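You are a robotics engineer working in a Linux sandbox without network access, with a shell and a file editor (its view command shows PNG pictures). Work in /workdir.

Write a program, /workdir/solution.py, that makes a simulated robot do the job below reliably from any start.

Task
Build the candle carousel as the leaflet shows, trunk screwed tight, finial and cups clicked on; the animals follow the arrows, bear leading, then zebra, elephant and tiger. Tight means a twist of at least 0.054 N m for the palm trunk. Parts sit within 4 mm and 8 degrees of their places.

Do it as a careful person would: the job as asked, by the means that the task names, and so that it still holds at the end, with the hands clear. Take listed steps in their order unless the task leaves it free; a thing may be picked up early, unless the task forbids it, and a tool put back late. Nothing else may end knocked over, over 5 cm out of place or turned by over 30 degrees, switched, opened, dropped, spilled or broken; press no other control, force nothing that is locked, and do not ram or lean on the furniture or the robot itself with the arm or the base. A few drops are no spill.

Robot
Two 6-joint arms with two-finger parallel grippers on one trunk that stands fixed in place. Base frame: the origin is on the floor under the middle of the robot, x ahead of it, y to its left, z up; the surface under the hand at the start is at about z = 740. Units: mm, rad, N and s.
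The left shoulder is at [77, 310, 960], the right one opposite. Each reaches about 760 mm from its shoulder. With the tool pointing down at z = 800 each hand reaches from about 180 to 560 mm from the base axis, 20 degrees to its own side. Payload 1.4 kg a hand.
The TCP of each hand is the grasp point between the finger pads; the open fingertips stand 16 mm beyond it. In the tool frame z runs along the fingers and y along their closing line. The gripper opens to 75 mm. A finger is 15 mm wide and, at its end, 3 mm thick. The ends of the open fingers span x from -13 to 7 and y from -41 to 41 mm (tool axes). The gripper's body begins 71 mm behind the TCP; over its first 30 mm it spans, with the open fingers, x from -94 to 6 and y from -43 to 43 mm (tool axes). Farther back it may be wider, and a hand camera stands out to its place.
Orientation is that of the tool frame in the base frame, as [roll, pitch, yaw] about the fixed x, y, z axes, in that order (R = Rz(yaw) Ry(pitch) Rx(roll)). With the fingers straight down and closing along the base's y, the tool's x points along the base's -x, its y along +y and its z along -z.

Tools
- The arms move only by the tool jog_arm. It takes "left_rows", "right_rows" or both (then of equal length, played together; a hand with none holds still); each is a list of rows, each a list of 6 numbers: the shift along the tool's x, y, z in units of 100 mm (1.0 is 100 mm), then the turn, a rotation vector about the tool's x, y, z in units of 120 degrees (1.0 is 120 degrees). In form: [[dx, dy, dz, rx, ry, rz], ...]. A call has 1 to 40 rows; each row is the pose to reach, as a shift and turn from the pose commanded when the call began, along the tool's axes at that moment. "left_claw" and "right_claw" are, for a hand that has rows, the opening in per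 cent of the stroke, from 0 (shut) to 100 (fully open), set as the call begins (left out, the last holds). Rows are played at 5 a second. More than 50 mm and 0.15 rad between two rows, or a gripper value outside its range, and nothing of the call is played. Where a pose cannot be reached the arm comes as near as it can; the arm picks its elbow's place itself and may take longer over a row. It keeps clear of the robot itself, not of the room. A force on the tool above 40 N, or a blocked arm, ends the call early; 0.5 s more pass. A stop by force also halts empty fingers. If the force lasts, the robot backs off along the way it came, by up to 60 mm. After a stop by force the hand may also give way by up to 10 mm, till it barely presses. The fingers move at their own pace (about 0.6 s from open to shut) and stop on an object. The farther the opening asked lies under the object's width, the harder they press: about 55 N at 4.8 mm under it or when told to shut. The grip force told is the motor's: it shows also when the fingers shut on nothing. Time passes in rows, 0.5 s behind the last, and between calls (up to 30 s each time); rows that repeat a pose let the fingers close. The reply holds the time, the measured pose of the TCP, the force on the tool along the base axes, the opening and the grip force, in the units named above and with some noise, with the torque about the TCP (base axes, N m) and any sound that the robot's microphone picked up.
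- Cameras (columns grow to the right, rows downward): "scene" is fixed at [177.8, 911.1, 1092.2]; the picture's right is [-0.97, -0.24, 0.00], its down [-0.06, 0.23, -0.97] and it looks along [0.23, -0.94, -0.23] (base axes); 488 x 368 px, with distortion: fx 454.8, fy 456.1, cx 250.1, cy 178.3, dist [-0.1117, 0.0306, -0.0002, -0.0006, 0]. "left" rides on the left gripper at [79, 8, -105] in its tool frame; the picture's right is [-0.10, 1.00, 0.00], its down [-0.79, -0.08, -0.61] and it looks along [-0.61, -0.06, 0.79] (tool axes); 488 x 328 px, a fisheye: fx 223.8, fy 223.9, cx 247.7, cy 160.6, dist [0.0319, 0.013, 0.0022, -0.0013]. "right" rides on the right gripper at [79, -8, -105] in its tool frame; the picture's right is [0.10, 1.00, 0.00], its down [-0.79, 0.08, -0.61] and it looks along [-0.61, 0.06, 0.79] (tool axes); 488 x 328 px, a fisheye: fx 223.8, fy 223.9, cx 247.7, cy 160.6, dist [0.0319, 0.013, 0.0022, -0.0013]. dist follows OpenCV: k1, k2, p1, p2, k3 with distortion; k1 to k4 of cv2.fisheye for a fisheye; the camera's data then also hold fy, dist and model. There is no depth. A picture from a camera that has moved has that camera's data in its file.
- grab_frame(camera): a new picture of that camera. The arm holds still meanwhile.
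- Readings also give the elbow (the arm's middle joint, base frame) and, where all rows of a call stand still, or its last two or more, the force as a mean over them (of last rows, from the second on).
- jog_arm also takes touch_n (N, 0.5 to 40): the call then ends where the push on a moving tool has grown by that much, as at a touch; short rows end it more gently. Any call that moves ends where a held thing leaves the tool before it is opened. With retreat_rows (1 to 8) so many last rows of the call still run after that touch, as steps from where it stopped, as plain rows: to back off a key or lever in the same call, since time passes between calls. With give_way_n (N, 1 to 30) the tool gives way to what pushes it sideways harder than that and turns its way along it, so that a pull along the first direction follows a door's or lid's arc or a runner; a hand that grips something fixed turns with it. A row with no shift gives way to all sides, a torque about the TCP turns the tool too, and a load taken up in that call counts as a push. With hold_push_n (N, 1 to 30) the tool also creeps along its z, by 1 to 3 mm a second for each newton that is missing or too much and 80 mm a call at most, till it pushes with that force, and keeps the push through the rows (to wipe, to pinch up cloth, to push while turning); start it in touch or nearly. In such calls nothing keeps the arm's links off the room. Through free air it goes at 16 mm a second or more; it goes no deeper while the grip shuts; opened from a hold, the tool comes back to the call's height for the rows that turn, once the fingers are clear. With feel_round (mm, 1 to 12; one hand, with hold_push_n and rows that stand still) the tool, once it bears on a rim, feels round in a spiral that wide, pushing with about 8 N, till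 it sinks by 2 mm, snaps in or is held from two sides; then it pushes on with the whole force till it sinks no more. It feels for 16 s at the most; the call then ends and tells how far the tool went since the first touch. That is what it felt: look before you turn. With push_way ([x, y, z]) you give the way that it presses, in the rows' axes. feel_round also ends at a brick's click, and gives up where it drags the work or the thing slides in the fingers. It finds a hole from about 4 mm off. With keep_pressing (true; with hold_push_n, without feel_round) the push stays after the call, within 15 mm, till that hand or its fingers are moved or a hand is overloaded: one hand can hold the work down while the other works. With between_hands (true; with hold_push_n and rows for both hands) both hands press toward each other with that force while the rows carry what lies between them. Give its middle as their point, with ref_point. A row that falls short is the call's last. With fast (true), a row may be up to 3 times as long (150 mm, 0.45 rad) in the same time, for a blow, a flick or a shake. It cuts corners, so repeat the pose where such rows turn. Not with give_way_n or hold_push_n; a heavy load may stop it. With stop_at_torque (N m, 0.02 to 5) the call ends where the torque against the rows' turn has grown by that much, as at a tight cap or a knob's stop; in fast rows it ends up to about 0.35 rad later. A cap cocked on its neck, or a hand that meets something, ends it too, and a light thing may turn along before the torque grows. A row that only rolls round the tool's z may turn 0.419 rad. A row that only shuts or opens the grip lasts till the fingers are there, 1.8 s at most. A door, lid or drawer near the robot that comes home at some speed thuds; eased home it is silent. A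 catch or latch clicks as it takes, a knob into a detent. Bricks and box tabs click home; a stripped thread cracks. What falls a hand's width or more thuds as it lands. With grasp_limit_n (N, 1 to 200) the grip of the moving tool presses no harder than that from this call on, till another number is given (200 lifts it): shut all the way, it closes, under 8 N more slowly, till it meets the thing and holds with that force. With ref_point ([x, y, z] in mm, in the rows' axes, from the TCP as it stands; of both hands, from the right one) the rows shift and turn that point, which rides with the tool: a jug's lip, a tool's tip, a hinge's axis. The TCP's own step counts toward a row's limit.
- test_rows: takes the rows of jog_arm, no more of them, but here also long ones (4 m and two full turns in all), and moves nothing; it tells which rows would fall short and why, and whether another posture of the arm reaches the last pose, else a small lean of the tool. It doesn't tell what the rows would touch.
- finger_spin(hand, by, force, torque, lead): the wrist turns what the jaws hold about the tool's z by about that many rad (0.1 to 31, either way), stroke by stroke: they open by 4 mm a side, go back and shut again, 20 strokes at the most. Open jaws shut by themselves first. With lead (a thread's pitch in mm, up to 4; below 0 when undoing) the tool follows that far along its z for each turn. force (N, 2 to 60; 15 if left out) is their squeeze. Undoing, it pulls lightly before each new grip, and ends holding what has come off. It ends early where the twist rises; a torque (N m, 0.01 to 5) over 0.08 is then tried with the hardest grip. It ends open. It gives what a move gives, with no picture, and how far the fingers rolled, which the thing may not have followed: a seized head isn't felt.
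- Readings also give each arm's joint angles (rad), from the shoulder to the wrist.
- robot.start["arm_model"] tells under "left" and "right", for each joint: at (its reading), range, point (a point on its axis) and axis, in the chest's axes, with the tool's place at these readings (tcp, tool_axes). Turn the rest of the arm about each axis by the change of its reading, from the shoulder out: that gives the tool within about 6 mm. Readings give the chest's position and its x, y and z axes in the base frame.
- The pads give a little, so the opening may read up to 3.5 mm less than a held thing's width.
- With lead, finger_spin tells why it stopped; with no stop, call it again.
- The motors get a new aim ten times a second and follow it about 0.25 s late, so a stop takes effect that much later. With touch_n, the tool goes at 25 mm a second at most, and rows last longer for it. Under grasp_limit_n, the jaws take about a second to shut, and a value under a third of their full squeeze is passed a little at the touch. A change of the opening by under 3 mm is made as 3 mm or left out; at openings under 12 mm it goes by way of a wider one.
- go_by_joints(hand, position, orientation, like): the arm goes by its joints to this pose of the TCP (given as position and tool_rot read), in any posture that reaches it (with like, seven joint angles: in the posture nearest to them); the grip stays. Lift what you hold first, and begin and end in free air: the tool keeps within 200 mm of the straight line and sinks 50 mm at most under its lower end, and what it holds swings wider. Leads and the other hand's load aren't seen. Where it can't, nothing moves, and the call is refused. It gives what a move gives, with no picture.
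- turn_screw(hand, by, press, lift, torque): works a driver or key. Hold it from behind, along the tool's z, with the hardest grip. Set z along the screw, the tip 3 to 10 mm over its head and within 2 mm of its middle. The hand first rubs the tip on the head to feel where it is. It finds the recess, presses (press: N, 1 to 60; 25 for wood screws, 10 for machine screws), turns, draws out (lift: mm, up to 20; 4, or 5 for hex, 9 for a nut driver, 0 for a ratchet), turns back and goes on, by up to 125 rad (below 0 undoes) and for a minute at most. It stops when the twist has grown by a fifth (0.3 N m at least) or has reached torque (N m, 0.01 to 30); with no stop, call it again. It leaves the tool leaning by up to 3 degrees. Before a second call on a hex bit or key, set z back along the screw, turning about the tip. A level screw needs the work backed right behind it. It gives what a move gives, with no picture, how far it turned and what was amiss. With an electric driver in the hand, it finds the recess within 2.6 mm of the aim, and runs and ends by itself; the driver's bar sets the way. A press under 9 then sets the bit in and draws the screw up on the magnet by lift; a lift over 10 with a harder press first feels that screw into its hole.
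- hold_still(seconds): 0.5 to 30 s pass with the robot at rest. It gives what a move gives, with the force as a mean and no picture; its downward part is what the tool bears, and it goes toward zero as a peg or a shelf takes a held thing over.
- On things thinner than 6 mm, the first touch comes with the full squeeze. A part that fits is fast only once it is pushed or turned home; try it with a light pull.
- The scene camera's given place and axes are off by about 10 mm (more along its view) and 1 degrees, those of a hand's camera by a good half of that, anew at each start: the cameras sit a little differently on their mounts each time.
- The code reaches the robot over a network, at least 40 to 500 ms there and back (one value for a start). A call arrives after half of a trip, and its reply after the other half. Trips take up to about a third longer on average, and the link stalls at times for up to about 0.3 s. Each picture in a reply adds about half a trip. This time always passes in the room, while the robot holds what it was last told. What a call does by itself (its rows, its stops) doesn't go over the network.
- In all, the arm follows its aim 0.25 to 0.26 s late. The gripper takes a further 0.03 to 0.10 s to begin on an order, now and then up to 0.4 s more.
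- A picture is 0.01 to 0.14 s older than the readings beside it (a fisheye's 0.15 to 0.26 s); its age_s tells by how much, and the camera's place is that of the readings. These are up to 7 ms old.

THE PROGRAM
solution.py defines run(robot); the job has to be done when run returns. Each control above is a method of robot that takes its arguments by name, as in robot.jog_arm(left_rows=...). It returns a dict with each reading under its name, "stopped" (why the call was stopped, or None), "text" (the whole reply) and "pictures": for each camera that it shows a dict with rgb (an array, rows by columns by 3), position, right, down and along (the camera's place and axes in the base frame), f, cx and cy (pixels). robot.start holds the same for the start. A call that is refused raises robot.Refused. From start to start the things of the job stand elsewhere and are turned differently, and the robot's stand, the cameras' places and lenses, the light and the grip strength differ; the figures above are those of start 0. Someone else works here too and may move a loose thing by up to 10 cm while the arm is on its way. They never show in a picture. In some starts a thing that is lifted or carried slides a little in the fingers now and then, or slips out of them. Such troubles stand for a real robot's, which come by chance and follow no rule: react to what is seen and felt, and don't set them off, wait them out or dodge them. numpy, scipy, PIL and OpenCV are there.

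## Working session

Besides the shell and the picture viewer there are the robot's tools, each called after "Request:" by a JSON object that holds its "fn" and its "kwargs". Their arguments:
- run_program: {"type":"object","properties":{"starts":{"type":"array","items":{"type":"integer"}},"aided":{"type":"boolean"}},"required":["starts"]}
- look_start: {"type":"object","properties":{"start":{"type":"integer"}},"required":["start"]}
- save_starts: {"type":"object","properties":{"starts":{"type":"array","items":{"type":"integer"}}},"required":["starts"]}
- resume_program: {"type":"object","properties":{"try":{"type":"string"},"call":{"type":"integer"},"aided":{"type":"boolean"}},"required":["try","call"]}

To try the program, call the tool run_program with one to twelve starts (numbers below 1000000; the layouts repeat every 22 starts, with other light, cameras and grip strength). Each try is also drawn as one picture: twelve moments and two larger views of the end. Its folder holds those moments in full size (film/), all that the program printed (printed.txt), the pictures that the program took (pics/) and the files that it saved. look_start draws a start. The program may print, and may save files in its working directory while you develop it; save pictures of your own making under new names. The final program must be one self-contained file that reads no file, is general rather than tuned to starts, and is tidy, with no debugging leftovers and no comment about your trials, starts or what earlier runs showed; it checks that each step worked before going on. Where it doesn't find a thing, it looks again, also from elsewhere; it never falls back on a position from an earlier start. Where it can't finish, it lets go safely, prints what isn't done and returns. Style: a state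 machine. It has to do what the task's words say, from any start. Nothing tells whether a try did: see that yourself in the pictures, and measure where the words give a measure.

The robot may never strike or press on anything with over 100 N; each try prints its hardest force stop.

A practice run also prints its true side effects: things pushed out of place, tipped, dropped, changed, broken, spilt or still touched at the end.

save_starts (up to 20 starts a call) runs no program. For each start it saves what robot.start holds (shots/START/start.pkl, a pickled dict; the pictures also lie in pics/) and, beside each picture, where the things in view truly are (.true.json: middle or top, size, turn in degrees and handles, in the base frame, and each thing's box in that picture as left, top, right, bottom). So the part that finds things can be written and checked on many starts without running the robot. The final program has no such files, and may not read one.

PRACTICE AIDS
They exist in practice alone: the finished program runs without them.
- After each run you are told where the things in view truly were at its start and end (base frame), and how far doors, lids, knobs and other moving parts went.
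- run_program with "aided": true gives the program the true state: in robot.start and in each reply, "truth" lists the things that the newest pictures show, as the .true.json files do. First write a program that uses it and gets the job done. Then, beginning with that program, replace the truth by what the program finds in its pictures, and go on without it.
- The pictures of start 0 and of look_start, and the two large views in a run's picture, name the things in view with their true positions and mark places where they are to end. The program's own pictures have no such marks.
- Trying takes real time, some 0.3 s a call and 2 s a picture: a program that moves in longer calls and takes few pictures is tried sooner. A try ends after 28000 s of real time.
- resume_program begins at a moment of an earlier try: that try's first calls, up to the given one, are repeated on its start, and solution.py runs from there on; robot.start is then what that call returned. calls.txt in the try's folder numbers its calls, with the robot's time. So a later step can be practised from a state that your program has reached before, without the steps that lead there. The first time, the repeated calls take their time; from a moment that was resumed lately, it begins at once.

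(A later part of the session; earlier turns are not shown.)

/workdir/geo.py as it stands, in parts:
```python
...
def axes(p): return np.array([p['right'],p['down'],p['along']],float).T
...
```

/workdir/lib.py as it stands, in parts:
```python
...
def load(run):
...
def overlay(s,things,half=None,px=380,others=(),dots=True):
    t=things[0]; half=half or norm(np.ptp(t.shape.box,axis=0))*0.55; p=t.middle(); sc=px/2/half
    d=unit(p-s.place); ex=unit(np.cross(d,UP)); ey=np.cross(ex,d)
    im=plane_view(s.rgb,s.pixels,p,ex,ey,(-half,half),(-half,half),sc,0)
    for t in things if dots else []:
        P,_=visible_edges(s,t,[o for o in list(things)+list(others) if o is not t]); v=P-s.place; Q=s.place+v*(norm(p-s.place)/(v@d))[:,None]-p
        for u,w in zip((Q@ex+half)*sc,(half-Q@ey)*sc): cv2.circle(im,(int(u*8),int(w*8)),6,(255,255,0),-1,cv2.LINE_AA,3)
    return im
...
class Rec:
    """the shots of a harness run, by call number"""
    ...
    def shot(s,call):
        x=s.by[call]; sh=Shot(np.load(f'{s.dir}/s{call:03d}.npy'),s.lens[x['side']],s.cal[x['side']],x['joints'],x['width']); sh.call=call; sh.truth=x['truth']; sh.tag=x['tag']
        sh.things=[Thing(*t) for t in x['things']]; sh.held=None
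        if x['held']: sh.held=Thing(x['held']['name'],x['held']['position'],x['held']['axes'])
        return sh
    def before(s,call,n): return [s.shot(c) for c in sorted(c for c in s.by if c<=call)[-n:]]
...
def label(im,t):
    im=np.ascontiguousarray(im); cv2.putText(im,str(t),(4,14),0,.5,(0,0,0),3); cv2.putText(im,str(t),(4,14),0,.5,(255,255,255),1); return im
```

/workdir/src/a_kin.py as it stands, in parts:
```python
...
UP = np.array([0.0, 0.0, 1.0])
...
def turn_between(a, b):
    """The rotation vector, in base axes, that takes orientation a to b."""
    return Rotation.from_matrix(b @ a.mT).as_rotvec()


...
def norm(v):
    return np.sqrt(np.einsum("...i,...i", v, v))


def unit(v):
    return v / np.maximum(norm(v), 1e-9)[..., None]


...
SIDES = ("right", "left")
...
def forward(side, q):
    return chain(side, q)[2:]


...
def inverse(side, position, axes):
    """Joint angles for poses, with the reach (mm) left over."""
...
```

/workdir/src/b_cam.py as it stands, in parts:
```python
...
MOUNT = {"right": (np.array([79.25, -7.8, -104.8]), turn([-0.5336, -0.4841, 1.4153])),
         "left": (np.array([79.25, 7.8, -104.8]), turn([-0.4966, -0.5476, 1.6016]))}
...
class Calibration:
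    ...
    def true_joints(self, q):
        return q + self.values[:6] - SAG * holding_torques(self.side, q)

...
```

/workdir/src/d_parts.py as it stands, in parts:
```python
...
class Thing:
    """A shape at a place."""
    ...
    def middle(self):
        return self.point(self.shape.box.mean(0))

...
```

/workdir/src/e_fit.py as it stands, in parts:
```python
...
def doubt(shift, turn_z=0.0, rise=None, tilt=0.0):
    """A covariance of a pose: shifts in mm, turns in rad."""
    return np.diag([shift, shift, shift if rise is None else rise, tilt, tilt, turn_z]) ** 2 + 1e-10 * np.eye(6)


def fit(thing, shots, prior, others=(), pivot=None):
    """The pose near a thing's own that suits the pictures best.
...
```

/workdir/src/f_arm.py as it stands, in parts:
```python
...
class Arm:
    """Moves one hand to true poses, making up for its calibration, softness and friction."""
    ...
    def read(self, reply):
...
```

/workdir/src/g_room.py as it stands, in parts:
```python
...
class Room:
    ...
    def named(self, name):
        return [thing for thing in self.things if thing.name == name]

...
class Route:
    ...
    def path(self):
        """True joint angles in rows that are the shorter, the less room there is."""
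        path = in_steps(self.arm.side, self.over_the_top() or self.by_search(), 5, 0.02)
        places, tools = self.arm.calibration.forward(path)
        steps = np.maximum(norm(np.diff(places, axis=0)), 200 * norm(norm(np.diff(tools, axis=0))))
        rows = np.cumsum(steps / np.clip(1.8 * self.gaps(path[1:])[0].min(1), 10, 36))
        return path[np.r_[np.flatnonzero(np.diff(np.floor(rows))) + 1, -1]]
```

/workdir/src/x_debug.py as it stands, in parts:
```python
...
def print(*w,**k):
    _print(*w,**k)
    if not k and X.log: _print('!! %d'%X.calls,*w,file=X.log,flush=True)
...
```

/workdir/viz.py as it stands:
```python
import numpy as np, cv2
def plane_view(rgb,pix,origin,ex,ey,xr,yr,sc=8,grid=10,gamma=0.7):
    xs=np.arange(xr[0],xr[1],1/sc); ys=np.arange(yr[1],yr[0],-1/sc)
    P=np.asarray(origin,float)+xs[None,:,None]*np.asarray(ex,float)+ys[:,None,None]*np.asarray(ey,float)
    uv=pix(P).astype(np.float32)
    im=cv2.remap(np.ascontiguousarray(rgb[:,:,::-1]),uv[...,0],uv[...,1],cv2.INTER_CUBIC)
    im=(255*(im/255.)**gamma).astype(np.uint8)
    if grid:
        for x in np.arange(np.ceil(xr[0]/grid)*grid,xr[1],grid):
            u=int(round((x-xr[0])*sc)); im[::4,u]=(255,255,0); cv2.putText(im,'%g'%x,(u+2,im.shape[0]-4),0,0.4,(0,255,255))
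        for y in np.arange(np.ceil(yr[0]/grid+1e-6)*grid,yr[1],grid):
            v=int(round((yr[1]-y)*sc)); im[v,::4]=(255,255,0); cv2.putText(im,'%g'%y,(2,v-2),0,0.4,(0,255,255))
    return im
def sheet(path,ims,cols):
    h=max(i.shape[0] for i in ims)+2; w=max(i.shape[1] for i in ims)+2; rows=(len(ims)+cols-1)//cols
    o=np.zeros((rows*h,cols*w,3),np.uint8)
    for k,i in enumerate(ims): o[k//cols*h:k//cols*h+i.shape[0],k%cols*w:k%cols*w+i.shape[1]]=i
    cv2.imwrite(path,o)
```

```bash
cd /workdir && cat lib.py dry.py k3.py see.py
```

```text
import pickle,sys,numpy as np,cv2
exec(''.join(open('/workdir/src/'+f).read() for f in sorted(f for f in __import__('os').listdir('/workdir/src') if f.endswith('.py'))))
RACK_CANDLES = np.array([[x, 25.0, RACK_FLOOR] for x in (-102.5, -52.5, -2.5, 47.5)])
from viz import *
import json,glob
np.set_printoptions(precision=2,suppress=True,linewidth=190)
def load(run):
    d=pickle.load(open(f'/workdir/runs/{run}/shots.pkl','rb')); c=pickle.load(open(f'/workdir/runs/{run}/cal.pkl','rb'))
    cals={}
    for s in SIDES:
        cals[s]=Calibration(s); v=c[s].get('values',np.zeros(15)); cals[s].values[:len(v)]=v
    lens={}
    for s in SIDES:
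        j=json.load(open((sorted(glob.glob(f'/workdir/runs/{run}/pics/*_{s}.json'))+[f'/workdir/start0/pics/000_{s}.json'])[0]))
        j['rgb']=d[0]['rgb']; lens[s]=Lens(j)
    o=[]
    for x in d:
        sh=Shot(x['rgb'],lens[x['side']],cals[x['side']],x['joints'],x['width']); sh.slack=x['slack']; sh.locate(); sh.tag=x['tag']; sh.truth=x['truth']; o.append(sh)
    return o,cals

SC=np.r_[[1e3]*6,1,1,1,[1e3]*3,1,1,1,1e3,1e3]
def load_old(run):
    L=pickle.load(open('/workdir/runs/'+run+'/log.pkl','rb')); cal={s:Calibration(s) for s in SIDES}; shots=[]; play={s:0 for s in SIDES}; lastq={}
    for r in L:
        if 'cmd' in r:
            s=r['cmd'][0]; q0=(1 if s=='right' else -1)*r[s+'_joint angles'][0]; w=r[s+'_width']
            play[s]=np.clip(play[s]-(q0-lastq.get(s,q0)),-PLAY,PLAY); lastq[s]=q0
        elif r['tag'] in('cal','claw'):
            s=list(r['pictures'])[0]; p=r['pictures'][s]; q=joints_of_picture(s,p); q[0]+=play[s]
            shots.append(Shot(p['rgb'],Lens(p),cal[s],q,w)); shots[-1].truth=r.get('truth'); shots[-1].tag=r['tag']
    return shots,cal

def overlay(s,things,half=None,px=380,others=(),dots=True):
    t=things[0]; half=half or norm(np.ptp(t.shape.box,axis=0))*0.55; p=t.middle(); sc=px/2/half
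    d=unit(p-s.place); ex=unit(np.cross(d,UP)); ey=np.cross(ex,d)
    im=plane_view(s.rgb,s.pixels,p,ex,ey,(-half,half),(-half,half),sc,0)
    for t in things if dots else []:
        P,_=visible_edges(s,t,[o for o in list(things)+list(others) if o is not t]); v=P-s.place; Q=s.place+v*(norm(p-s.place)/(v@d))[:,None]-p
        for u,w in zip((Q@ex+half)*sc,(half-Q@ey)*sc): cv2.circle(im,(int(u*8),int(w*8)),6,(255,255,0),-1,cv2.LINE_AA,3)
    return im
def truth_things(T):
    o=[]
    for t in T:
        n=t['name'].split()[-1]; R=rot_z(np.radians(t['yaw'])); th=Thing(n,[0,0,0],R)
        c=th.shape.box.mean(0)
        if n in('bear','zebra','elephant','tiger'): x=th.shape.solids[1].outline[:,0]; c[0]=(x.min()+x.max())/2
        th.position=np.array(t['centre'])-R@c
        if not t['tilt']: th.position[2]=t['foot_top_z'][0]
        th.tilt=t['tilt']; o.append(th)
    C=sorted([t for t in o if t.name=='candle'],key=lambda t:t.position[0])
    if len(C)==4 and all(abs(t.position[2]-748)<1 for t in C):
        R=rot_z(bearing(C[3].position-C[0].position)); r=Thing('rack',np.mean([t.position for t in C],0)-R@RACK_CANDLES.mean(0),R); r.tilt=0; o.append(r)
    return o
def all_truth(S):
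    T={}
    for s in S:
        for t in s.truth or []: T[(t['name'],tuple(t['centre']))]=t
    return list(T.values())
def best_shots(S,t,n=6):
    p=t.middle(); o=[s for s in S if in_view(s,p[None])[0]]; o.sort(key=lambda s:norm(s.place-p)); return o[:n]
def load_cal(run,upto=None):
    import os
    f=f'/workdir/runs/{run}/d{upto}.pkl'; S,c=load(run); n=upto or sum(s.tag=='cal' for s in S)
    if os.path.exists(f):
        v,sl=pickle.load(open(f,'rb'))
        for s in SIDES: c[s].values=v[s]
        for s,x in zip(S,sl): s.slack=x
    else:
        for s in S: s.slack=np.zeros(6); s.locate()
        calibrate(S[:n],[c['right'],c['left']]); pickle.dump(({s:c[s].values for s in SIDES},[s.slack for s in S]),open(f,'wb'))
    for s in S: s.locate(); s.covered=hand_mask(s,3)
    return S,c
RUNS=[f'040_start{n}' for n in range(44,55)]+[f'041_start{n}' for n in range(55,66)]
def mosaic(S,z=750.,step=1.):
    xs=np.arange(900,120,-step); ys=np.arange(620,-620,-step); P=np.stack(np.broadcast_arrays(xs[:,None],ys[None],z),-1)
    best=np.zeros(P.shape[:2]); im=np.zeros(P.shape,np.uint8)
    for s in S:
        v=s.place-P; q=unit(v)[...,2]**4/norm(v)*in_view(s,P); m=q>best; best[m]=q[m]; im[m]=sample(s.rgb,s.pixels(P))[m]
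    im=np.ascontiguousarray(im[...,::-1])
    for x in range(200,900,100): im[int((900-x)/step),::6]=(255,255,0); cv2.putText(im,str(x),(2,int((900-x)/step)),0,.4,(0,255,255))
    for y in range(-600,601,100): im[::6,int((620-y)/step)]=(255,255,0); cv2.putText(im,str(y),(int((620-y)/step),im.shape[0]-4),0,.4,(0,255,255))
    return im
def load_all(k):
    S,c=load_cal(RUNS[k])
    for side in SIDES: c[side].table_hue=table_hue([s for s in S if s.side==side])
    return S,c
PAL=np.array([[0,0,0],[110,110,110],[255,255,255],[255,120,60],[160,220,240],[0,220,255],[30,60,130],[0,128,255],[0,0,255],[0,200,0]],np.uint8)
def load_found(k):
    S,c=load_all(k); K,V=pickle.load(open(f'/workdir/runs/{RUNS[k]}/found.pkl','rb'))
    for s,v in zip(SIDES,V): c[s].values=v
    for s in S: s.locate()
    o=[]
    for d in K: t=Thing(d['name'],d['position']); vars(t).update(d); o.append(t)
    return S,c,o

class Rec:
    """the shots of a harness run, by call number"""
    def __init__(s,run):
        s.dir=glob.glob(f'/workdir/runs/*{run}')[-1] if not run.startswith('0') else f'/workdir/runs/{run}'
        s.dir=sorted(glob.glob(f'/workdir/runs/*_start{run}'))[-1] if run.isdigit() else s.dir
        s.d,c=pickle.load(open(s.dir+'/shots2.pkl','rb')); s.cal={}; s.lens={}
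        for side in SIDES:
            s.cal[side]=Calibration(side); vars(s.cal[side]).update(c[side])
            j=json.load(open((sorted(glob.glob(f'{s.dir}/pics/*_{side}.json')))[0])); j['rgb']=np.zeros((328,488,3)); s.lens[side]=Lens(j)
        s.by={x['call']:x for x in s.d}
    def shot(s,call):
        x=s.by[call]; sh=Shot(np.load(f'{s.dir}/s{call:03d}.npy'),s.lens[x['side']],s.cal[x['side']],x['joints'],x['width']); sh.call=call; sh.truth=x['truth']; sh.tag=x['tag']
        sh.things=[Thing(*t) for t in x['things']]; sh.held=None
        if x['held']: sh.held=Thing(x['held']['name'],x['held']['position'],x['held']['axes'])
        return sh
    def before(s,call,n): return [s.shot(c) for c in sorted(c for c in s.by if c<=call)[-n:]]
    def room(s,call):
        k=max(int(os.path.basename(f)[1:-4]) for f in glob.glob(s.dir+'/m*.pkl') if int(os.path.basename(f)[1:-4])<=call)
        class L: pass
        arms=[Arm(L,side) for side in SIDES]; room=Room(arms); restore(room,pickle.load(open(f'{s.dir}/m{k}.pkl','rb'))); return room
def label(im,t):
    im=np.ascontiguousarray(im); cv2.putText(im,str(t),(4,14),0,.5,(0,0,0),3); cv2.putText(im,str(t),(4,14),0,.5,(255,255,255),1); return im
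# kinematic dry run of the whole state machine, vision stubbed
import lib,sys,time,pickle,traceback
from lib import *
import i6
G=lib.__dict__
_bs=Route.by_search
class Fake:
    class Refused(Exception): pass
    def __init__(s): s.q={}; s.w={k:75. for k in SIDES}; s.calls=0; s.rows=0; s.looks=0; s.B=None
    def reply(s):
        r=dict(t=1,stopped=None,text='',heard='snap' if s.state=='click' else None)
        for side in SIDES:
            j=s.q[side]; way=1 if side=='right' else -1
            r[side+'_joint angles']=[way*j[0],j[1],0,j[2]+np.pi/2,j[3]+np.pi/2,-way*j[4]+np.pi/2,-way*j[5]]; r[side+'_width']=s.w[side]; r[side+'_contact_force']=[0,0,0]
        return r
def run_layout(k,verbose=False):
    room=i6.world(k); room.clutter=room.clutter[0]; F=Fake(); F.state=''
    for a in room.arms: F.q[a.side]=a.joints
    F.start=F.reply(); B=Builder(F); out=[]; t0=time.time()
    B.room.things,B.room.clutter=room.things,room.clutter
    for a,b in zip(B.room.arms,room.arms): a.calibration.values=b.calibration.values; a.locate(); a.goal=a.tcp,a.tool
    def follow(a,path,push=0.,learn=True):
        a.goal=a.calibration.forward(path[-1]); q=a.calibration.motor_joints(path[-1]); a.joints=a.aim=F.q[a.side]=q; a.play=0; a.locate(); F.calls+=1; F.rows+=len(path)
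        if F.state=='click' and push: B.link.clicks+=1
        g,l=B.room.gaps(a,np.array(path),a.width,None)
        g=g[:,(2*len(FINGER_BALLS) if F.state in('click','screw','tow') else 0):]
        if g.min()<0 and F.state!='tow':
            i,b=np.unravel_index(g.argmin(),g.shape); b+=len(l)-g.shape[1]; hb=hand_balls(a.side,a.width); p,R=a.calibration.forward(path[i]); P=p+R@hb[min(b,len(hb)-1),:3]
            near=min(B.room.things+[B.room.clutter],key=lambda t:t.distance(P[None],99)[0])
            out.append('<gap%.0f b%d row%d/%d %s %s %s>'%(g.min(),b,i,len(path),F.state,'.'.join(f.name for f in traceback.extract_stack()[-4:-1]),getattr(near,'name','clutter')))
    def grip(a,o): a.width=F.w[a.side]=max(o,B.held.width-1 if o==0 else 0); F.calls+=1
    def look(a): F.calls+=1; F.looks+=1; return None
    Arm.follow=follow; Arm.grip=grip; Arm.look=look; Arm.relax=lambda a:None; Arm.anchor=lambda a:None; F.hold_still=lambda **k:F.reply()
    Hand.look_in_hand=lambda *a:None
    G['sight']=lambda room,t,shots:t.moved(); G['sight_on_seat']=lambda room,p,seat,shots:(p,True); G['follow_turntable']=lambda *a:-3.
    def tr(*w):
        if verbose: print('   ',*[('%.2f'%x if isinstance(x,float) else x) for x in w])
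        if w[0]=='plan': out.append('%s%s%.0f/%.0f%s'%(w[1][:3],w[6][0].upper(),w[5],w[3],'r' if isinstance(w[-1],tuple) else ''))
        if w[0]=='fetch': out.append('FETCH:%s%s%.0f(w%d h%.0f)'%(w[1][:3],w[6][0].upper(),w[5],w[8],w[10]))
        if w[0]=='grip plan': out.append('[%s%.0f]'%(w[3][0],w[2]))
        if w[0]=='towed': out.append('TOW%s %.1f'%(w[2][:2].astype(int),w[3]))
        if w[0]=='peck' and w[1] in('cup','candle'): out.append('(%s)'%w[2])
    def pr(*w):
        m='***'+' '.join(map(str,w))+'***'
        if m not in out[-6:]: out.append(m)
    G['trace']=tr; G['print']=pr
    def bs(r):
        t=time.time(); c=_bs(r); out.append('~%d/%.0fs'%(len(c),time.time()-t)); return c
    Route.by_search=bs
    def spy(n):
        f=getattr(B,n)
        def g(): F.state=n; return f()
        g.__name__=n; setattr(B,n,g)
    for n in 'choose plan pick set_down insert verify click screw tow search find_carousel recover inspect finish'.split(): spy(n)
    B.survey=B.choose
    try: B.run()
    except Exception: out.append(traceback.format_exc())
    sys.stdout.write('L%d %.0fs c%d r%d p%d %s\n'%(k,time.time()-t0,F.calls,F.rows,F.looks,' '.join(out))); sys.stdout.flush()
    return B
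print=__builtins__.print if hasattr(__builtins__,'print') else __builtins__['print']
if __name__=='__main__':
    for k in sys.argv[1:]: run_layout(int(k.rstrip('v')),k.endswith('v'))
from lib import *
import re
NAMES={'base':'carousel base','collar':'brass collar','turntable':'carousel turntable','crown':'palm crown','fan':'carousel fan','finial':'brass finial','cup':'candle cup','candle':'thin red candle','trunk':'palm trunk',**{a:'wooden '+a for a in ANIMALS}}
def mid(t):
    c=SHAPES[t.name].box.mean(0).copy()
    if t.name in ANIMALS: x=SHAPES[t.name].solids[1].outline[:,0]; c[0]=(x.min()+x.max())/2
    return t.point(c)
def true_of(s,t):
    T=[np.array(x['centre']) for x in s.truth or [] if x['name']==NAMES[t.name]]
    T=[x for x in T if norm(x-mid(t))<25]
    return min(T,key=lambda x:norm(x-mid(t))) if T else np.full(3,np.nan)
def pecks(run):
    L=open(Rec(run).dir+'/log.txt').read().split('\n'); o=[]; look=None
    for l in L:
        w=l.split()
        if len(w)>2 and w[1:3]==['in','hand']: look=int(w[0])
        if len(w)>2 and w[1]=='peck': o.append((look,w[2],w[3],w[-1],l))
    return o
if __name__=='__main__':
  for run in sys.argv[1:]:
    R=Rec(run); last=None; n=0
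    for call,name,ypp,res,l in pecks(run):
        n=n+1 if name==last else 0; last=name
        if n>1 and res!='IN': continue
        S=R.before(call,3); s=S[-1]; hosts=[t for t in s.things if t.name==FITS[name][0]]; host=min(hosts,key=lambda t:norm((t.position-s.held.position)[:2]))
        if name=='finial': host.shape=FAN_ON_ROD
        h=best_fit([(host,p) for p in (HOST_DOUBT.get(host.name,doubt(1.5,0,.7)),)],S,[t for t in s.things if t is not host]+[s.held])
        to_room=np.kron(np.eye(2),s.tool); p=best_fit([(s.held,to_room@p@to_room.T) for p in (STEADY_GRIP,SLID_GRIP)],[s],pivot=s.tcp+6*s.tool[:,2])
        eh=mid(h)-true_of(s,h); ep=mid(p)-true_of(s,p); F=rot_z(bearing(np.cross(s.tool[:,1],UP)))
        print(run,call,s.side[0],'%-9s %-8s'%(name,ypp),'host',(eh@F).round(1),'held',(ep@F).round(1),'rel',((ep-eh)@F).round(1),'m %.2f %.2f'%(h.match,p.match),res)
# see.py run name call n [call n ...] : close-ups round the believed thing, with full pictures
from lib import *
R=Rec(sys.argv[1]); name=sys.argv[2]; ims=[]
for a in sys.argv[3:]:
    c,n=(a.split(':')+['3'])[:2]
    for s in R.before(int(c),int(n)):
        if name=='full': ims.append(label(s.rgb[...,::-1],s.call)); continue
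        T=[t for t in s.things if t.name==name]+([s.held] if s.held is not None and s.held.name==name else []); T.sort(key=lambda t:norm(t.position-s.tcp))
        if T: ims.append(label(overlay(s,T[:1],half=max(35,norm(np.ptp(T[0].shape.box,axis=0))*0.7),px=300),s.call))
sheet('v/a.png',ims,3 if name=='full' else 6 if len(ims)>9 else 3)
```

```bash
cd /workdir && export OMP_NUM_THREADS=1; for r in runs/048_*; do echo $r; grep -E "peck (crown|fan|trunk|finial|cup)" $r/log.txt | awk '{print $1,$3,$4,$NF}' | tr '\n' ';'; echo; done; cat viz.py | head -40
```

```text
runs/048_start67

runs/048_start69

runs/048_start71
363 trunk -46/60 IN;516 crown 20/48 MISS;527 crown 19/52 MISS;537 crown 19/52 MISS;547 crown 19/52 MISS;560 crown 19/52 MISS;573 crown 19/52 MISS;586 crown 19/52 MISS;628 crown 20/49 MISS;641 crown 20/53 MISS;654 crown 20/53 MISS;664 crown 20/53 MISS;676 crown 20/53 MISS;689 crown 20/53 IN;
runs/048_start72

runs/048_start73
449 trunk -40/52 IN;593 crown 26/30 MISS;606 crown 26/30 IN;639 fan 26/29 IN;696 finial 26/57 MISS;706 finial 26/56 IN;760 cup -48/54 IN;818 cup 41/54 MISS;828 cup 41/55 IN;
runs/048_start74
529 trunk -44/51 MISS;542 trunk -43/52 MISS;555 trunk -43/51 MISS;565 trunk -43/51 IN;714 crown -50/56 MISS;727 crown -50/56 IN;762 fan 29/22 IN;797 finial 29/63 IN;850 cup -49/54 IN;903 cup 40/51 IN;961 cup 80/-39 IN;
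runs/048_start76
1005 trunk -47/55 IN;1152 crown 24/15 MISS;1165 crown 24/15 IN;1201 fan 24/27 MISS;1214 fan 24/27 IN;1250 finial 134/-40 IN;1309 cup -50/51 IN;1368 cup 49/64 IN;1414 cup 60/66 MISS;1424 cup 59/67 MISS;1437 cup 59/66 MISS;1450 cup 59/65 MISS;1463 cup 60/65 IN;1515 cup -110/51 MISS;1551 cup -110/51 IN;1604 cup 90/65 MISS;1617 cup 90/65 MISS;1627 cup 90/65 MISS;1640 cup 90/65 MISS;1651 cup 90/65 MISS;1661 cup 90/65 MISS;1674 cup 91/65 MISS;1687 cup 91/65 MISS;
runs/048_start79
325 trunk 7/47 MISS;338 trunk 6/47 MISS;348 trunk 6/49 MISS;361 trunk 8/51 IN;537 crown 15/55 MISS;550 crown 15/55 MISS;563 crown 15/55 MISS;576 crown 14/52 MISS;589 crown 14/55 MISS;602 crown 14/55 MISS;615 crown 14/55 IN;651 fan 15/25 MISS;661 fan 15/25 MISS;672 fan 14/25 MISS;685 fan 14/25 MISS;696 fan 14/25 MISS;709 fan 14/25 MISS;722 fan 14/25 MISS;735 fan 14/25 MISS;769 fan 15/28 IN;825 finial -54/86 IN;880 cup -40/51 MISS;914 cup 40/52 IN;972 cup -50/51 IN;
runs/048_start83

runs/048_start84

import numpy as np, cv2
def plane_view(rgb,pix,origin,ex,ey,xr,yr,sc=8,grid=10,gamma=0.7):
    xs=np.arange(xr[0],xr[1],1/sc); ys=np.arange(yr[1],yr[0],-1/sc)
    P=np.asarray(origin,float)+xs[None,:,None]*np.asarray(ex,float)+ys[:,None,None]*np.asarray(ey,float)
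    uv=pix(P).astype(np.float32)
    im=cv2.remap(np.ascontiguousarray(rgb[:,:,::-1]),uv[...,0],uv[...,1],cv2.INTER_CUBIC)
    im=(255*(im/255.)**gamma).astype(np.uint8)
    if grid:
        for x in np.arange(np.ceil(xr[0]/grid)*grid,xr[1],grid):
            u=int(round((x-xr[0])*sc)); im[::4,u]=(255,255,0); cv2.putText(im,'%g'%x,(u+2,im.shape[0]-4),0,0.4,(0,255,255))
        for y in np.arange(np.ceil(yr[0]/grid+1e-6)*grid,yr[1],grid):
            v=int(round((yr[1]-y)*sc)); im[v,::4]=(255,255,0); cv2.putText(im,'%g'%y,(2,v-2),0,0.4,(0,255,255))
    return im
def sheet(path,ims,cols):
    h=max(i.shape[0] for i in ims)+2; w=max(i.shape[1] for i in ims)+2; rows=(len(ims)+cols-1)//cols
    o=np.zeros((rows*h,cols*w,3),np.uint8)
    for k,i in enumerate(ims): o[k//cols*h:k//cols*h+i.shape[0],k%cols*w:k%cols*w+i.shape[1]]=i
    cv2.imwrite(path,o)
```

```bash
cd /workdir && export OMP_NUM_THREADS=1; grep -E "sight (crown|fan)|in hand|peck (crown|fan)" runs/048_start74/log.txt | sed -n '/crown/,$p' | head -20; cat > l1.py <<'E'
from lib import *
R=Rec('74'); ims=[]
import re
L=open(R.dir+'/log.txt').read().split('\n')
for name,half,z in (('crown',45,4),('fan',75,6)):
    calls=[int(l.split()[0]) for l in L if ' sight %s '%name in l][:1]
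    c=calls[0]; S=R.before(c,3)
    room=R.room(c); t=room.named(name)[0]; t=fit(t,S,doubt(2,0,.5)); print(name,t.position,t.match)
    for s in S:
        ims.append(label(plane_view(s.rgb,s.pixels,t.position+z*UP,[1,0,0],[0,1,0],(-half,half),(-half,half),240/half,20),s.call))
sheet('v/a.png',ims,3)
E
python3 l1.py
```

```text
  697 sight crown [ 272.4 -262.3  739.9] moved [ 1.7 -2.4 -0.2] [0. 0. 0.] 0.81 0.47
  704 in hand 14.50 [ 1.4  0.3 -2.9] [-0.3 11.3  0.4] 0.87
  710 in hand 14.50 [ 0.   0.1 -0. ] [-0.1  0.1  0.1] 0.86
  714 peck crown -50/56 [0. 0. 0.] [ 0.5 -0.   3.4] to [ 4.2 -2.5  1. ] [-0.7  1.   3. ] MISS
  721 in hand 14.40 [-0.   0.1  0. ] [-0.1  0.   0.1] 0.87
  727 peck crown -50/56 [0. 0. 0.] [-0.2  0.7  3.1] to [ 1.6 -0.7 -6.6] [-0.6 -0.1  0.5] IN
  745 sight fan [ 363.3 -361.2  739.6] moved [ 1.8 -0.2 -0.3] [-0. -0.  0.] 0.82 0.64
  750 in hand 20.20 [-1.4  0.7  1.8] [-0.2  3.3  0. ] 0.78
  756 in hand 20.20 [-0.4  0.3  0.2] [-0.1 -0.7  0. ] 0.84
  762 peck fan 29/22 [0. 0. 0.] [1.  0.5 2.8] to [ 0.7  0.6 -9.6] [-0.2 -0.1  0.2] IN
  785 in hand 18.80 [-0.1  0.2  0.1] [ 0.3 -1.1 -0.6] 0.77
  791 sight fan [ 432.3 -115.6  899.5] moved [ 0.1 -1.  -0.5] [ 0. -0.  0.] 0.71 0.59
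  791 in hand 18.80 [-0.   0.2  0.1] [-0.1 -0.3  0.1] 0.76
  805 sight fan [ 432.4 -114.9  900.4] moved [0.1 0.8 0.3] [0. 0. 0.] 0.82 0.59
  824 sight fan [ 433.3 -114.5  900.2] moved [1.3 1.2 0.1] [-0.  0.  0.] 0.77 0.50
  839 in hand 16.70 [-1.1  0.1 -0.1] [ 0.1 -1.1 -0.1] 0.77
  845 in hand 16.70 [ 0.   0.  -0.5] [ 0.1  0.4 -0.1] 0.77
  894 in hand 16.90 [-1.2  0.5  0.8] [-0.4 -2.9  0.5] 0.76
  900 in hand 16.90 [-0.   0.1 -0. ] [ 0.1 -0.2 -0.1] 0.79
  949 in hand 16.10 [-0.4  0.4 -0.3] [-0.3 -0.6 -0.2] 0.81
crown [ 272.36 -262.1   739.94] 0.8172435104553316
fan [ 363.22 -361.16  739.65] 0.8258578414368181
```

View /workdir/v/a.png

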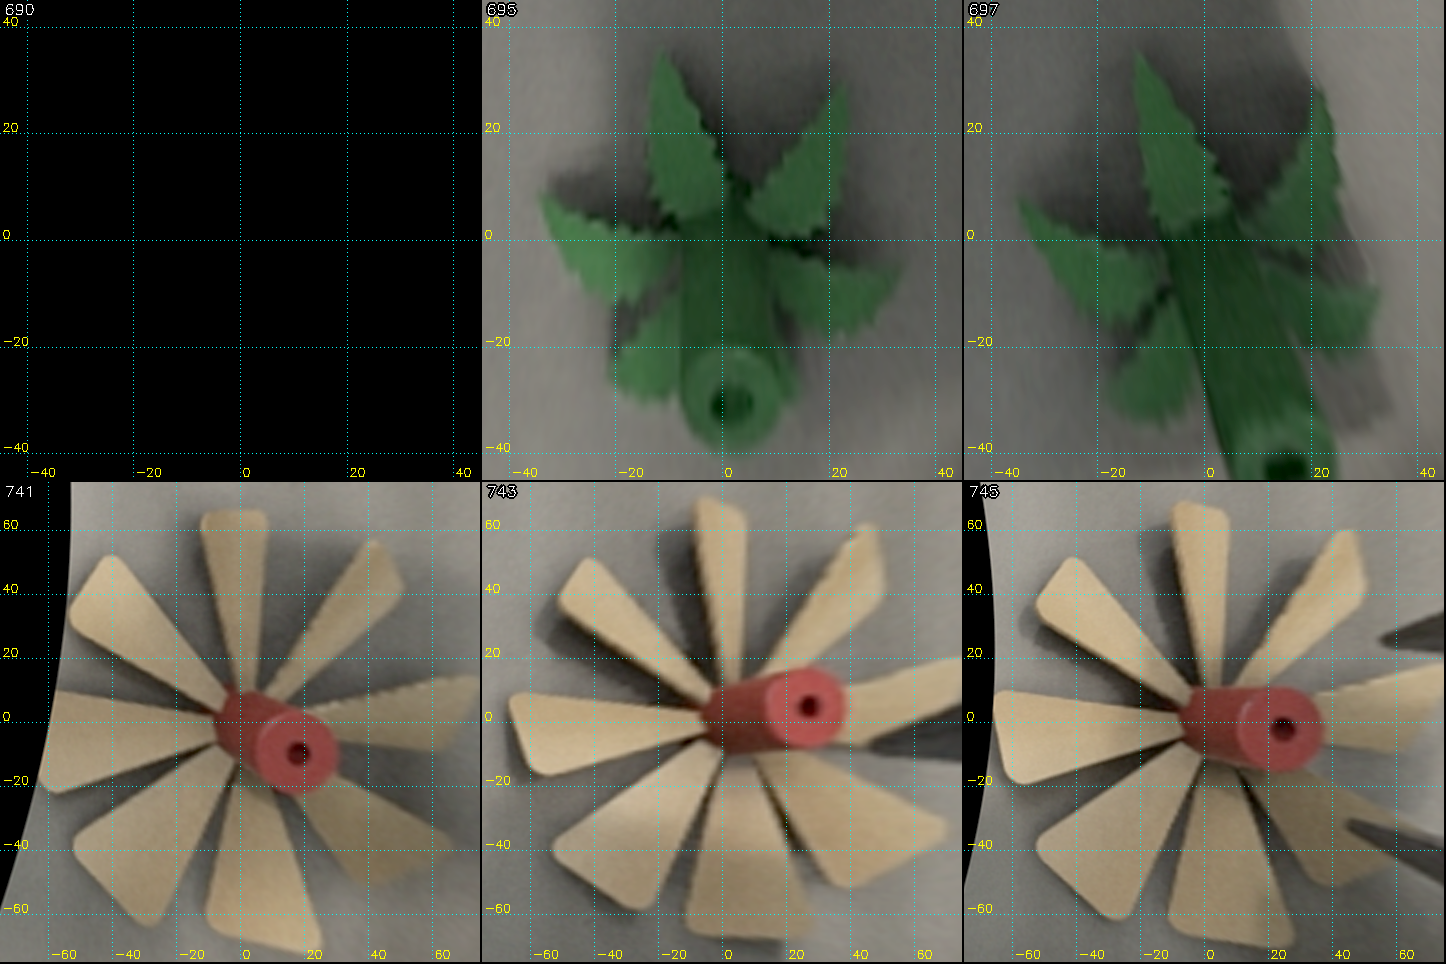

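```bash
cd /workdir && export OMP_NUM_THREADS=1; cat > l2.py <<'E'
from lib import *
for n in range(0,40,2):
    d=pickle.load(open(f'shots/{n}/start.pkl','rb')); o=[]
    for side in SIDES:
        p=d['pictures'][side]; place,axes=MOUNT[side]
        tool=Rotation.from_matrix(np.array([p['right'],p['down'],p['along']]).T@axes.T).as_matrix()
        R=Rotation.from_euler('xyz',d[side+'_tool_rot']).as_matrix()
        off=((np.array(p['position'])-d[side+'_position'])@tool-place)@axes
        q=inverse(side,np.array(d[side+'_position']),tool)[0]
        class L: pass
        a=Arm(L,side); a.read(d)
        o+=[off,turn_between(R,tool)*1e3,(q-a.joints)*1e3]
    print(n,*[x.round(1) for x in o])
print(d['pictures']['right']['position'],d['pictures']['right']['along'],d['right_position'],d['right_joint angles'],d['right_tool_rot'])
E
python3 l2.py
```

```text
0 [0.2 0.1 0.2] [-0.8 -0.2  0.6] [ 0.2 -2.   0.7 -1.3 -1.5  0.8] [ 0.2  0.2 -0.6] [-2.4 -2.1  0.6] [ 1.  -0.7  0.6  0.1 -2.4 -0.8]
2 [0.3 0.1 0.1] [-1.6 -0.5  2. ] [ 0.7 -1.3  0.2  0.4 -0.3  1.9] [ 0.2 -0.  -0.6] [-1.3 -0.   2.7] [-0.3 -0.4  0.9 -1.1 -2.   2.5]
4 [0.2 0.1 0.1] [ 0.3 -1.3  0.5] [ 0.5 -0.1  0.7 -0.4 -0.8 -0.7] [ 0.1 -0.2 -0.6] [-0.9 -0.5 -0.9] [-0.  -0.8 -0.4 -0.3 -0.9 -1.4]
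6 [0.5 0.1 0.2] [ 1.2 -1.2 -0.4] [-0.8 -0.9 -0.2 -0.4 -0.   0.8] [ 0.6 -0.1 -1. ] [ 0.8 -1.3  0.1] [ 0.8 -0.5  0.7 -1.2 -0.1  1.9]
8 [ 0.1 -0.   0.1] [-0.7 -1.5 -1.1] [-0.1 -0.7  0.5 -1.1 -0.4 -1.4] [ 0.  1. -0.] [-0.4 -1.  -1.9] [-0.6 -1.6  0.9 -0.3  0.2 -1.7]
10 [0.2 0.3 0.1] [-0.4 -0.3  1. ] [ 0.6  0.3  0.8 -0.4 -0.6 -0.1] [ 0.3  0.1 -0.9] [-1.5  0.9 -0.4] [ 1.4  0.2  0.5 -0.  -1.8 -1.2]
12 [-0.3  0.1  0.1] [-0.4 -1.6  0.1] [ 0.3 -1.8  1.1 -0.7 -0.7  0.2] [-0.2  0.6  0. ] [-1.   0.4  0.5] [-0.2 -0.7  1.1 -1.8 -1.3  0.2]
14 [-0.3  0.1  0.1] [-1.5 -1.4 -0. ] [ 1.1  0.2 -0.5 -0.8 -1.6 -1.6] [ 0.1  0.8 -0.3] [-2.2 -1.1 -0.7] [ 1.  -0.9  0.5 -1.4 -2.5 -2.3]
16 [-0.1 -0.2  0.2] [ 0.8 -0.9 -0. ] [-0.7 -0.  -0.9  0.4  0.4 -1. ] [-0.5  0.3 -0.4] [ 1.1 -1.6 -1.8] [-0.  -0.9  0.7  0.4  1.4  0.7]
18 [-0.  -0.4  0.3] [1.  1.9 0.3] [ 0.2  0.8 -0.8  1.5  0.5 -0.5] [-0.3  0.6 -0.1] [ 0.5  1.1 -0.2] [ 0.3  0.2  0.3  0.3  1.1 -0.9]
20 [ 0.1 -0.  -0.1] [ 0.9  0.7 -0.5] [-1.2  0.9  0.4 -0.5  0.3 -0.9] [-0.6  0.3 -0.7] [-0.8  1.3 -0.2] [ 0.3 -0.9  0.1 -1.3 -0.9 -0.9]
22 [ 0.1  0.  -0.2] [ 0.8 -0.9 -0.5] [-0.2  0.1 -0.1 -0.4 -1.   0.1] [-0.6  0.2 -0.2] [-0.4 -1.1 -0.7] [ 1.5 -1.7  1.   0.3 -0.3 -1.6]
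24 [ 0.1  0.2 -0. ] [-0.6 -1.5 -0.3] [ 0.4 -0.4  1.  -2.4  0.1 -0.1] [0.5 0.7 0.6] [ 0.9 -1.3  0.8] [-0.3 -1.6  0.8 -1.7 -0.3  0.7]
26 [-0.  -0.1  0. ] [-0.3  1.5 -0.9] [-0.4  0.2 -0.7 -0.6  0.7 -0.1] [-0.5  0.3 -0.3] [-1.4  1.3 -0.5] [-0.2 -0.2 -0.7  1.9  0.4 -0.8]
28 [-0.5 -0.  -0. ] [ 0.8 -0.5  0.9] [-0.1 -0.3  1.4 -2.   0.5 -0.6] [-0.2  1.1 -0.1] [ 0.8 -1.2  0.9] [ 0.6 -1.6  1.4 -0.9  0.4 -0.1]
30 [ 0.3 -0.1  0.1] [1.1 1.1 0.1] [-1.3  1.   0.  -0.   1.5  1.7] [ 0.6 -0.3 -0.5] [ 1.1  1.6 -1. ] [-0.5  0.7 -1.6  0.5  1.2  0. ]
32 [ 0.4 -0.3 -0.1] [2.  0.  0.1] [-1.4 -0.7 -0.   0.2  1.6  1. ] [ 0.3 -0.2 -1. ] [ 0.6 -0.2 -0.1] [-0.8  0.4  0.4 -1.1 -0.4 -0.9]
34 [ 0.2 -0.3  0. ] [ 0.8 -0.5 -0.6] [-0.3  0.5  0.2  1.1  0.6  1.3] [-0.1 -0.4 -0.8] [ 1.8  0.9 -0.9] [-1.5  0.6 -0.5 -0.   0.6  1.1]
36 [ 0.3 -0.3  1.7] [-0.1  2.5  1.3] [ 0.1  2.7 -0.1 -0.4 -0.4  0.8] [ 0.4 -0.2 -0.6] [-0.6  1.   1.8] [ 0.4  0.9 -1.4  1.5 -0.2  1.8]
38 [0.3 0.  0.4] [-1.  -0.4  0.5] [-0.7  0.4 -0.3  0.4 -0.6 -0.4] [ 0.1  0.2 -0.4] [-0.8 -1.4  0.4] [ 0.9  0.6 -1.  -0.4  0.2 -0. ]
[ 255.  -216.6 1064.7] [ 0.6   0.06 -0.8 ] [333.0, -209.0, 959.5] [0.278, 0.23, 0.0, 1.651, 1.269, 1.566, 0.278] [3.139, -0.01, 3.14]
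```

```bash
cd /workdir && export OMP_NUM_THREADS=1; cat > l2.py <<'E'
from lib import *
for r in sorted(glob.glob('runs/048_*')):
    R=Rec(os.path.basename(r)); x=[]
    for side in SIDES:
        f=sorted(glob.glob(f'{r}/pics/*_{side}.json'))[0]
        x.append(R.cal[side].values[6:9]@MOUNT[side][1])
    print(r,*[v.round(1) for v in x])
E
python3 l2.py; ls runs/048_start76/pics | head -4; cat runs/048_start76/pics/000_right.json | head -c 900; echo; head -c 1200 runs/048_start76/calls.txt
```

```text
runs/048_start67 [ 1.  -3.  14.5] [3.3 4.9 5.2]
runs/048_start69 [ 1.7  6.6 -0.2] [-0.4  4.  -1.4]
runs/048_start71 [ 2.9 -2.1  8. ] [2.7 2.8 2.7]
runs/048_start72 [ 1.  -0.2 -3.3] [ 0.9 -3.9  6.6]
runs/048_start73 [ 2.9  0.2 -5.1] [ 6.3  2.1 -3.5]
runs/048_start74 [-0.5 -0.9  8.9] [-3.9  5.4 -8. ]
runs/048_start76 [  0.8  -0.4 -25.3] [-0.7 -1.2 -7.2]
runs/048_start79 [-2.5  6.  -4.7] [-0.1 -2.4 -7.8]
runs/048_start83 [ 5.1  5.7 -9.8] [-3.2 -0.1  4.9]
runs/048_start84 [-2.5 -2.3 -7.5] [ 3.   3.4 -0. ]
000_left.json
000_left.png
000_right.json
000_right.png
{"position": [231.6, -145.8, 1085.2], "right": [-0.0975, 0.9952, 0.0088], "down": [0.7856, 0.0716, 0.6146], "along": [0.611, 0.0668, -0.7888], "f": 223.8, "cx": 247.7, "cy": 160.6, "fy": 223.9, "dist": [0.0319, 0.013, 0.0022, -0.0013], "model": "fisheye", "age_s": 0.247}
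1 0.8 s go_by_joints
2 2.6 s jog_arm
3 3.4 s go_by_joints
4 5.8 s jog_arm
5 7.5 s jog_arm
6 7.6 s grab_frame
7 9.3 s jog_arm
8 9.4 s grab_frame
9 11.1 s jog_arm
10 11.2 s grab_frame
11 12.9 s jog_arm
12 13.0 s grab_frame
13 16.3 s jog_arm
14 16.4 s grab_frame
15 18.7 s jog_arm
16 18.8 s grab_frame
17 20.4 s jog_arm
18 20.5 s grab_frame
19 22.6 s jog_arm
20 22.8 s grab_frame
21 25.6 s jog_arm
22 25.8 s grab_frame
23 28.1 s jog_arm
24 28.2 s grab_frame
25 31.5 s jog_arm
26 31.6 s grab_frame
27 34.1 s jog_arm
28 34.2 s grab_frame
29 36.5 s jog_arm
30 36.6 s grab_frame
31 39.3 s jog_arm
32 39.4 s grab_frame
33 41.5 s jog_arm
34 43.1 s jog_arm
35 43.2 s grab_frame
36 44.9 s jog_arm
37 45.0 s grab_frame
38 46.7 s jog_arm
39 46.8 s grab_frame
40 48.6 s jog_arm
41 48.7 s grab_frame
42 52.0 s jog_arm
43 52.1 s grab_frame
44 54.4 s jog_arm
45 54.5 s grab_frame
46 56.2 s jog_arm
47 56.4 s grab_frame
48 58.4 s jog_arm
49 58.5 s grab_frame
50 61.4 s jog_arm
51 61.5 s grab_frame
52 63.8 s jog_arm
53 63.9 s grab_frame
54 67.2 s jog_arm
55 67.3 s grab_frame
56 69.8 s jog_arm
57 69.9 s grab_frame
58 72.1 s jog_arm
59 72.2 s grab_frame
60 74.9 s jog_arm
61 75.0 s grab_frame
62 77.3 s jog_arm
63 108.
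```

Request:
{"fn": "save_starts", "kwargs": {"starts": [76]}}

```text
shots/76: start.pkl, pics/000_scene.true.json, pics/000_right.true.json, pics/000_left.true.json
```

```bash
cd /workdir && export OMP_NUM_THREADS=1; cat > l2.py <<'E'
from lib import *
for n in list(range(1,40,2))+[76]:
    d=pickle.load(open(f'shots/{n}/start.pkl','rb')); o=[]
    for side in SIDES:
        p=d['pictures'][side]; place,axes=MOUNT[side]
        tool=Rotation.from_matrix(np.array([p['right'],p['down'],p['along']]).T@axes.T).as_matrix()
        off=((np.array(p['position'])-d[side+'_position'])@tool-place)@axes
        o+=[off]
    if max(map(norm,o))>1.3: print(n,*[x.round(1) for x in o])
print(d.keys())
E
python3 l2.py
```

```text
9 [ 0.4 -0.2 -0.1] [0.3 0.  2.6]
76 [ 0.1  0.2 10.4] [-0.6  0.5 -0.3]
dict_keys(['stopped', 'text', 't', 'left_position', 'left_tool_rot', 'left_contact_force', 'left_moment', 'left_width', 'left_grasp_force', 'left_joint angles', 'left_elbow', 'right_position', 'right_tool_rot', 'right_contact_force', 'right_moment', 'right_width', 'right_grasp_force', 'right_joint angles', 'right_elbow', 'chest position', 'chest axes', 'pictures', 'arm_model'])
```

```bash
cd /workdir && export OMP_NUM_THREADS=1; cat > l1.py <<'E'
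from lib import *
ims=[]
for name in ('crown','fan'):
  C=[]
  for run in ('71','73','74','76','79'):
    R=Rec(run)
    for x in R.d[28:]:
        T=[Thing(*t) for t in x['things'] if t[0]==name]
        if not T: continue
        cal=R.cal[x['side']]; p,tool=cal.forward(cal.true_joints(x['joints'])); pl=p+tool@MOUNT[x['side']][0]; v=T[0].middle()-pl; ax=tool@MOUNT[x['side']][1]
        loc=unit(v)@ax
        if loc[2]>0.6 and loc[1]<0.05 and abs(loc[1])<0.5: C.append((abs(unit(v)[2])*300+norm(v),run,x['call']))
  C.sort(); used=[]
  for c,run,call in C:
    if any(r==run and abs(k-call)<25 for r,k in used): continue
    used.append((run,call)); s=Rec(run).shot(call); t=[t for t in s.things if t.name==name][0]
    ims.append(label(overlay(s,[t],half=45 if name=='crown' else 75,px=360,dots=False),'%s %d el%d d%d'%(run,call,np.degrees(np.arcsin(unit(s.place-t.middle())[2])),norm(s.place-t.middle()))))
    if len(used)==4: break
sheet('v/a.png',ims,4)
E
python3 l1.py
```

```text
(no output)
```

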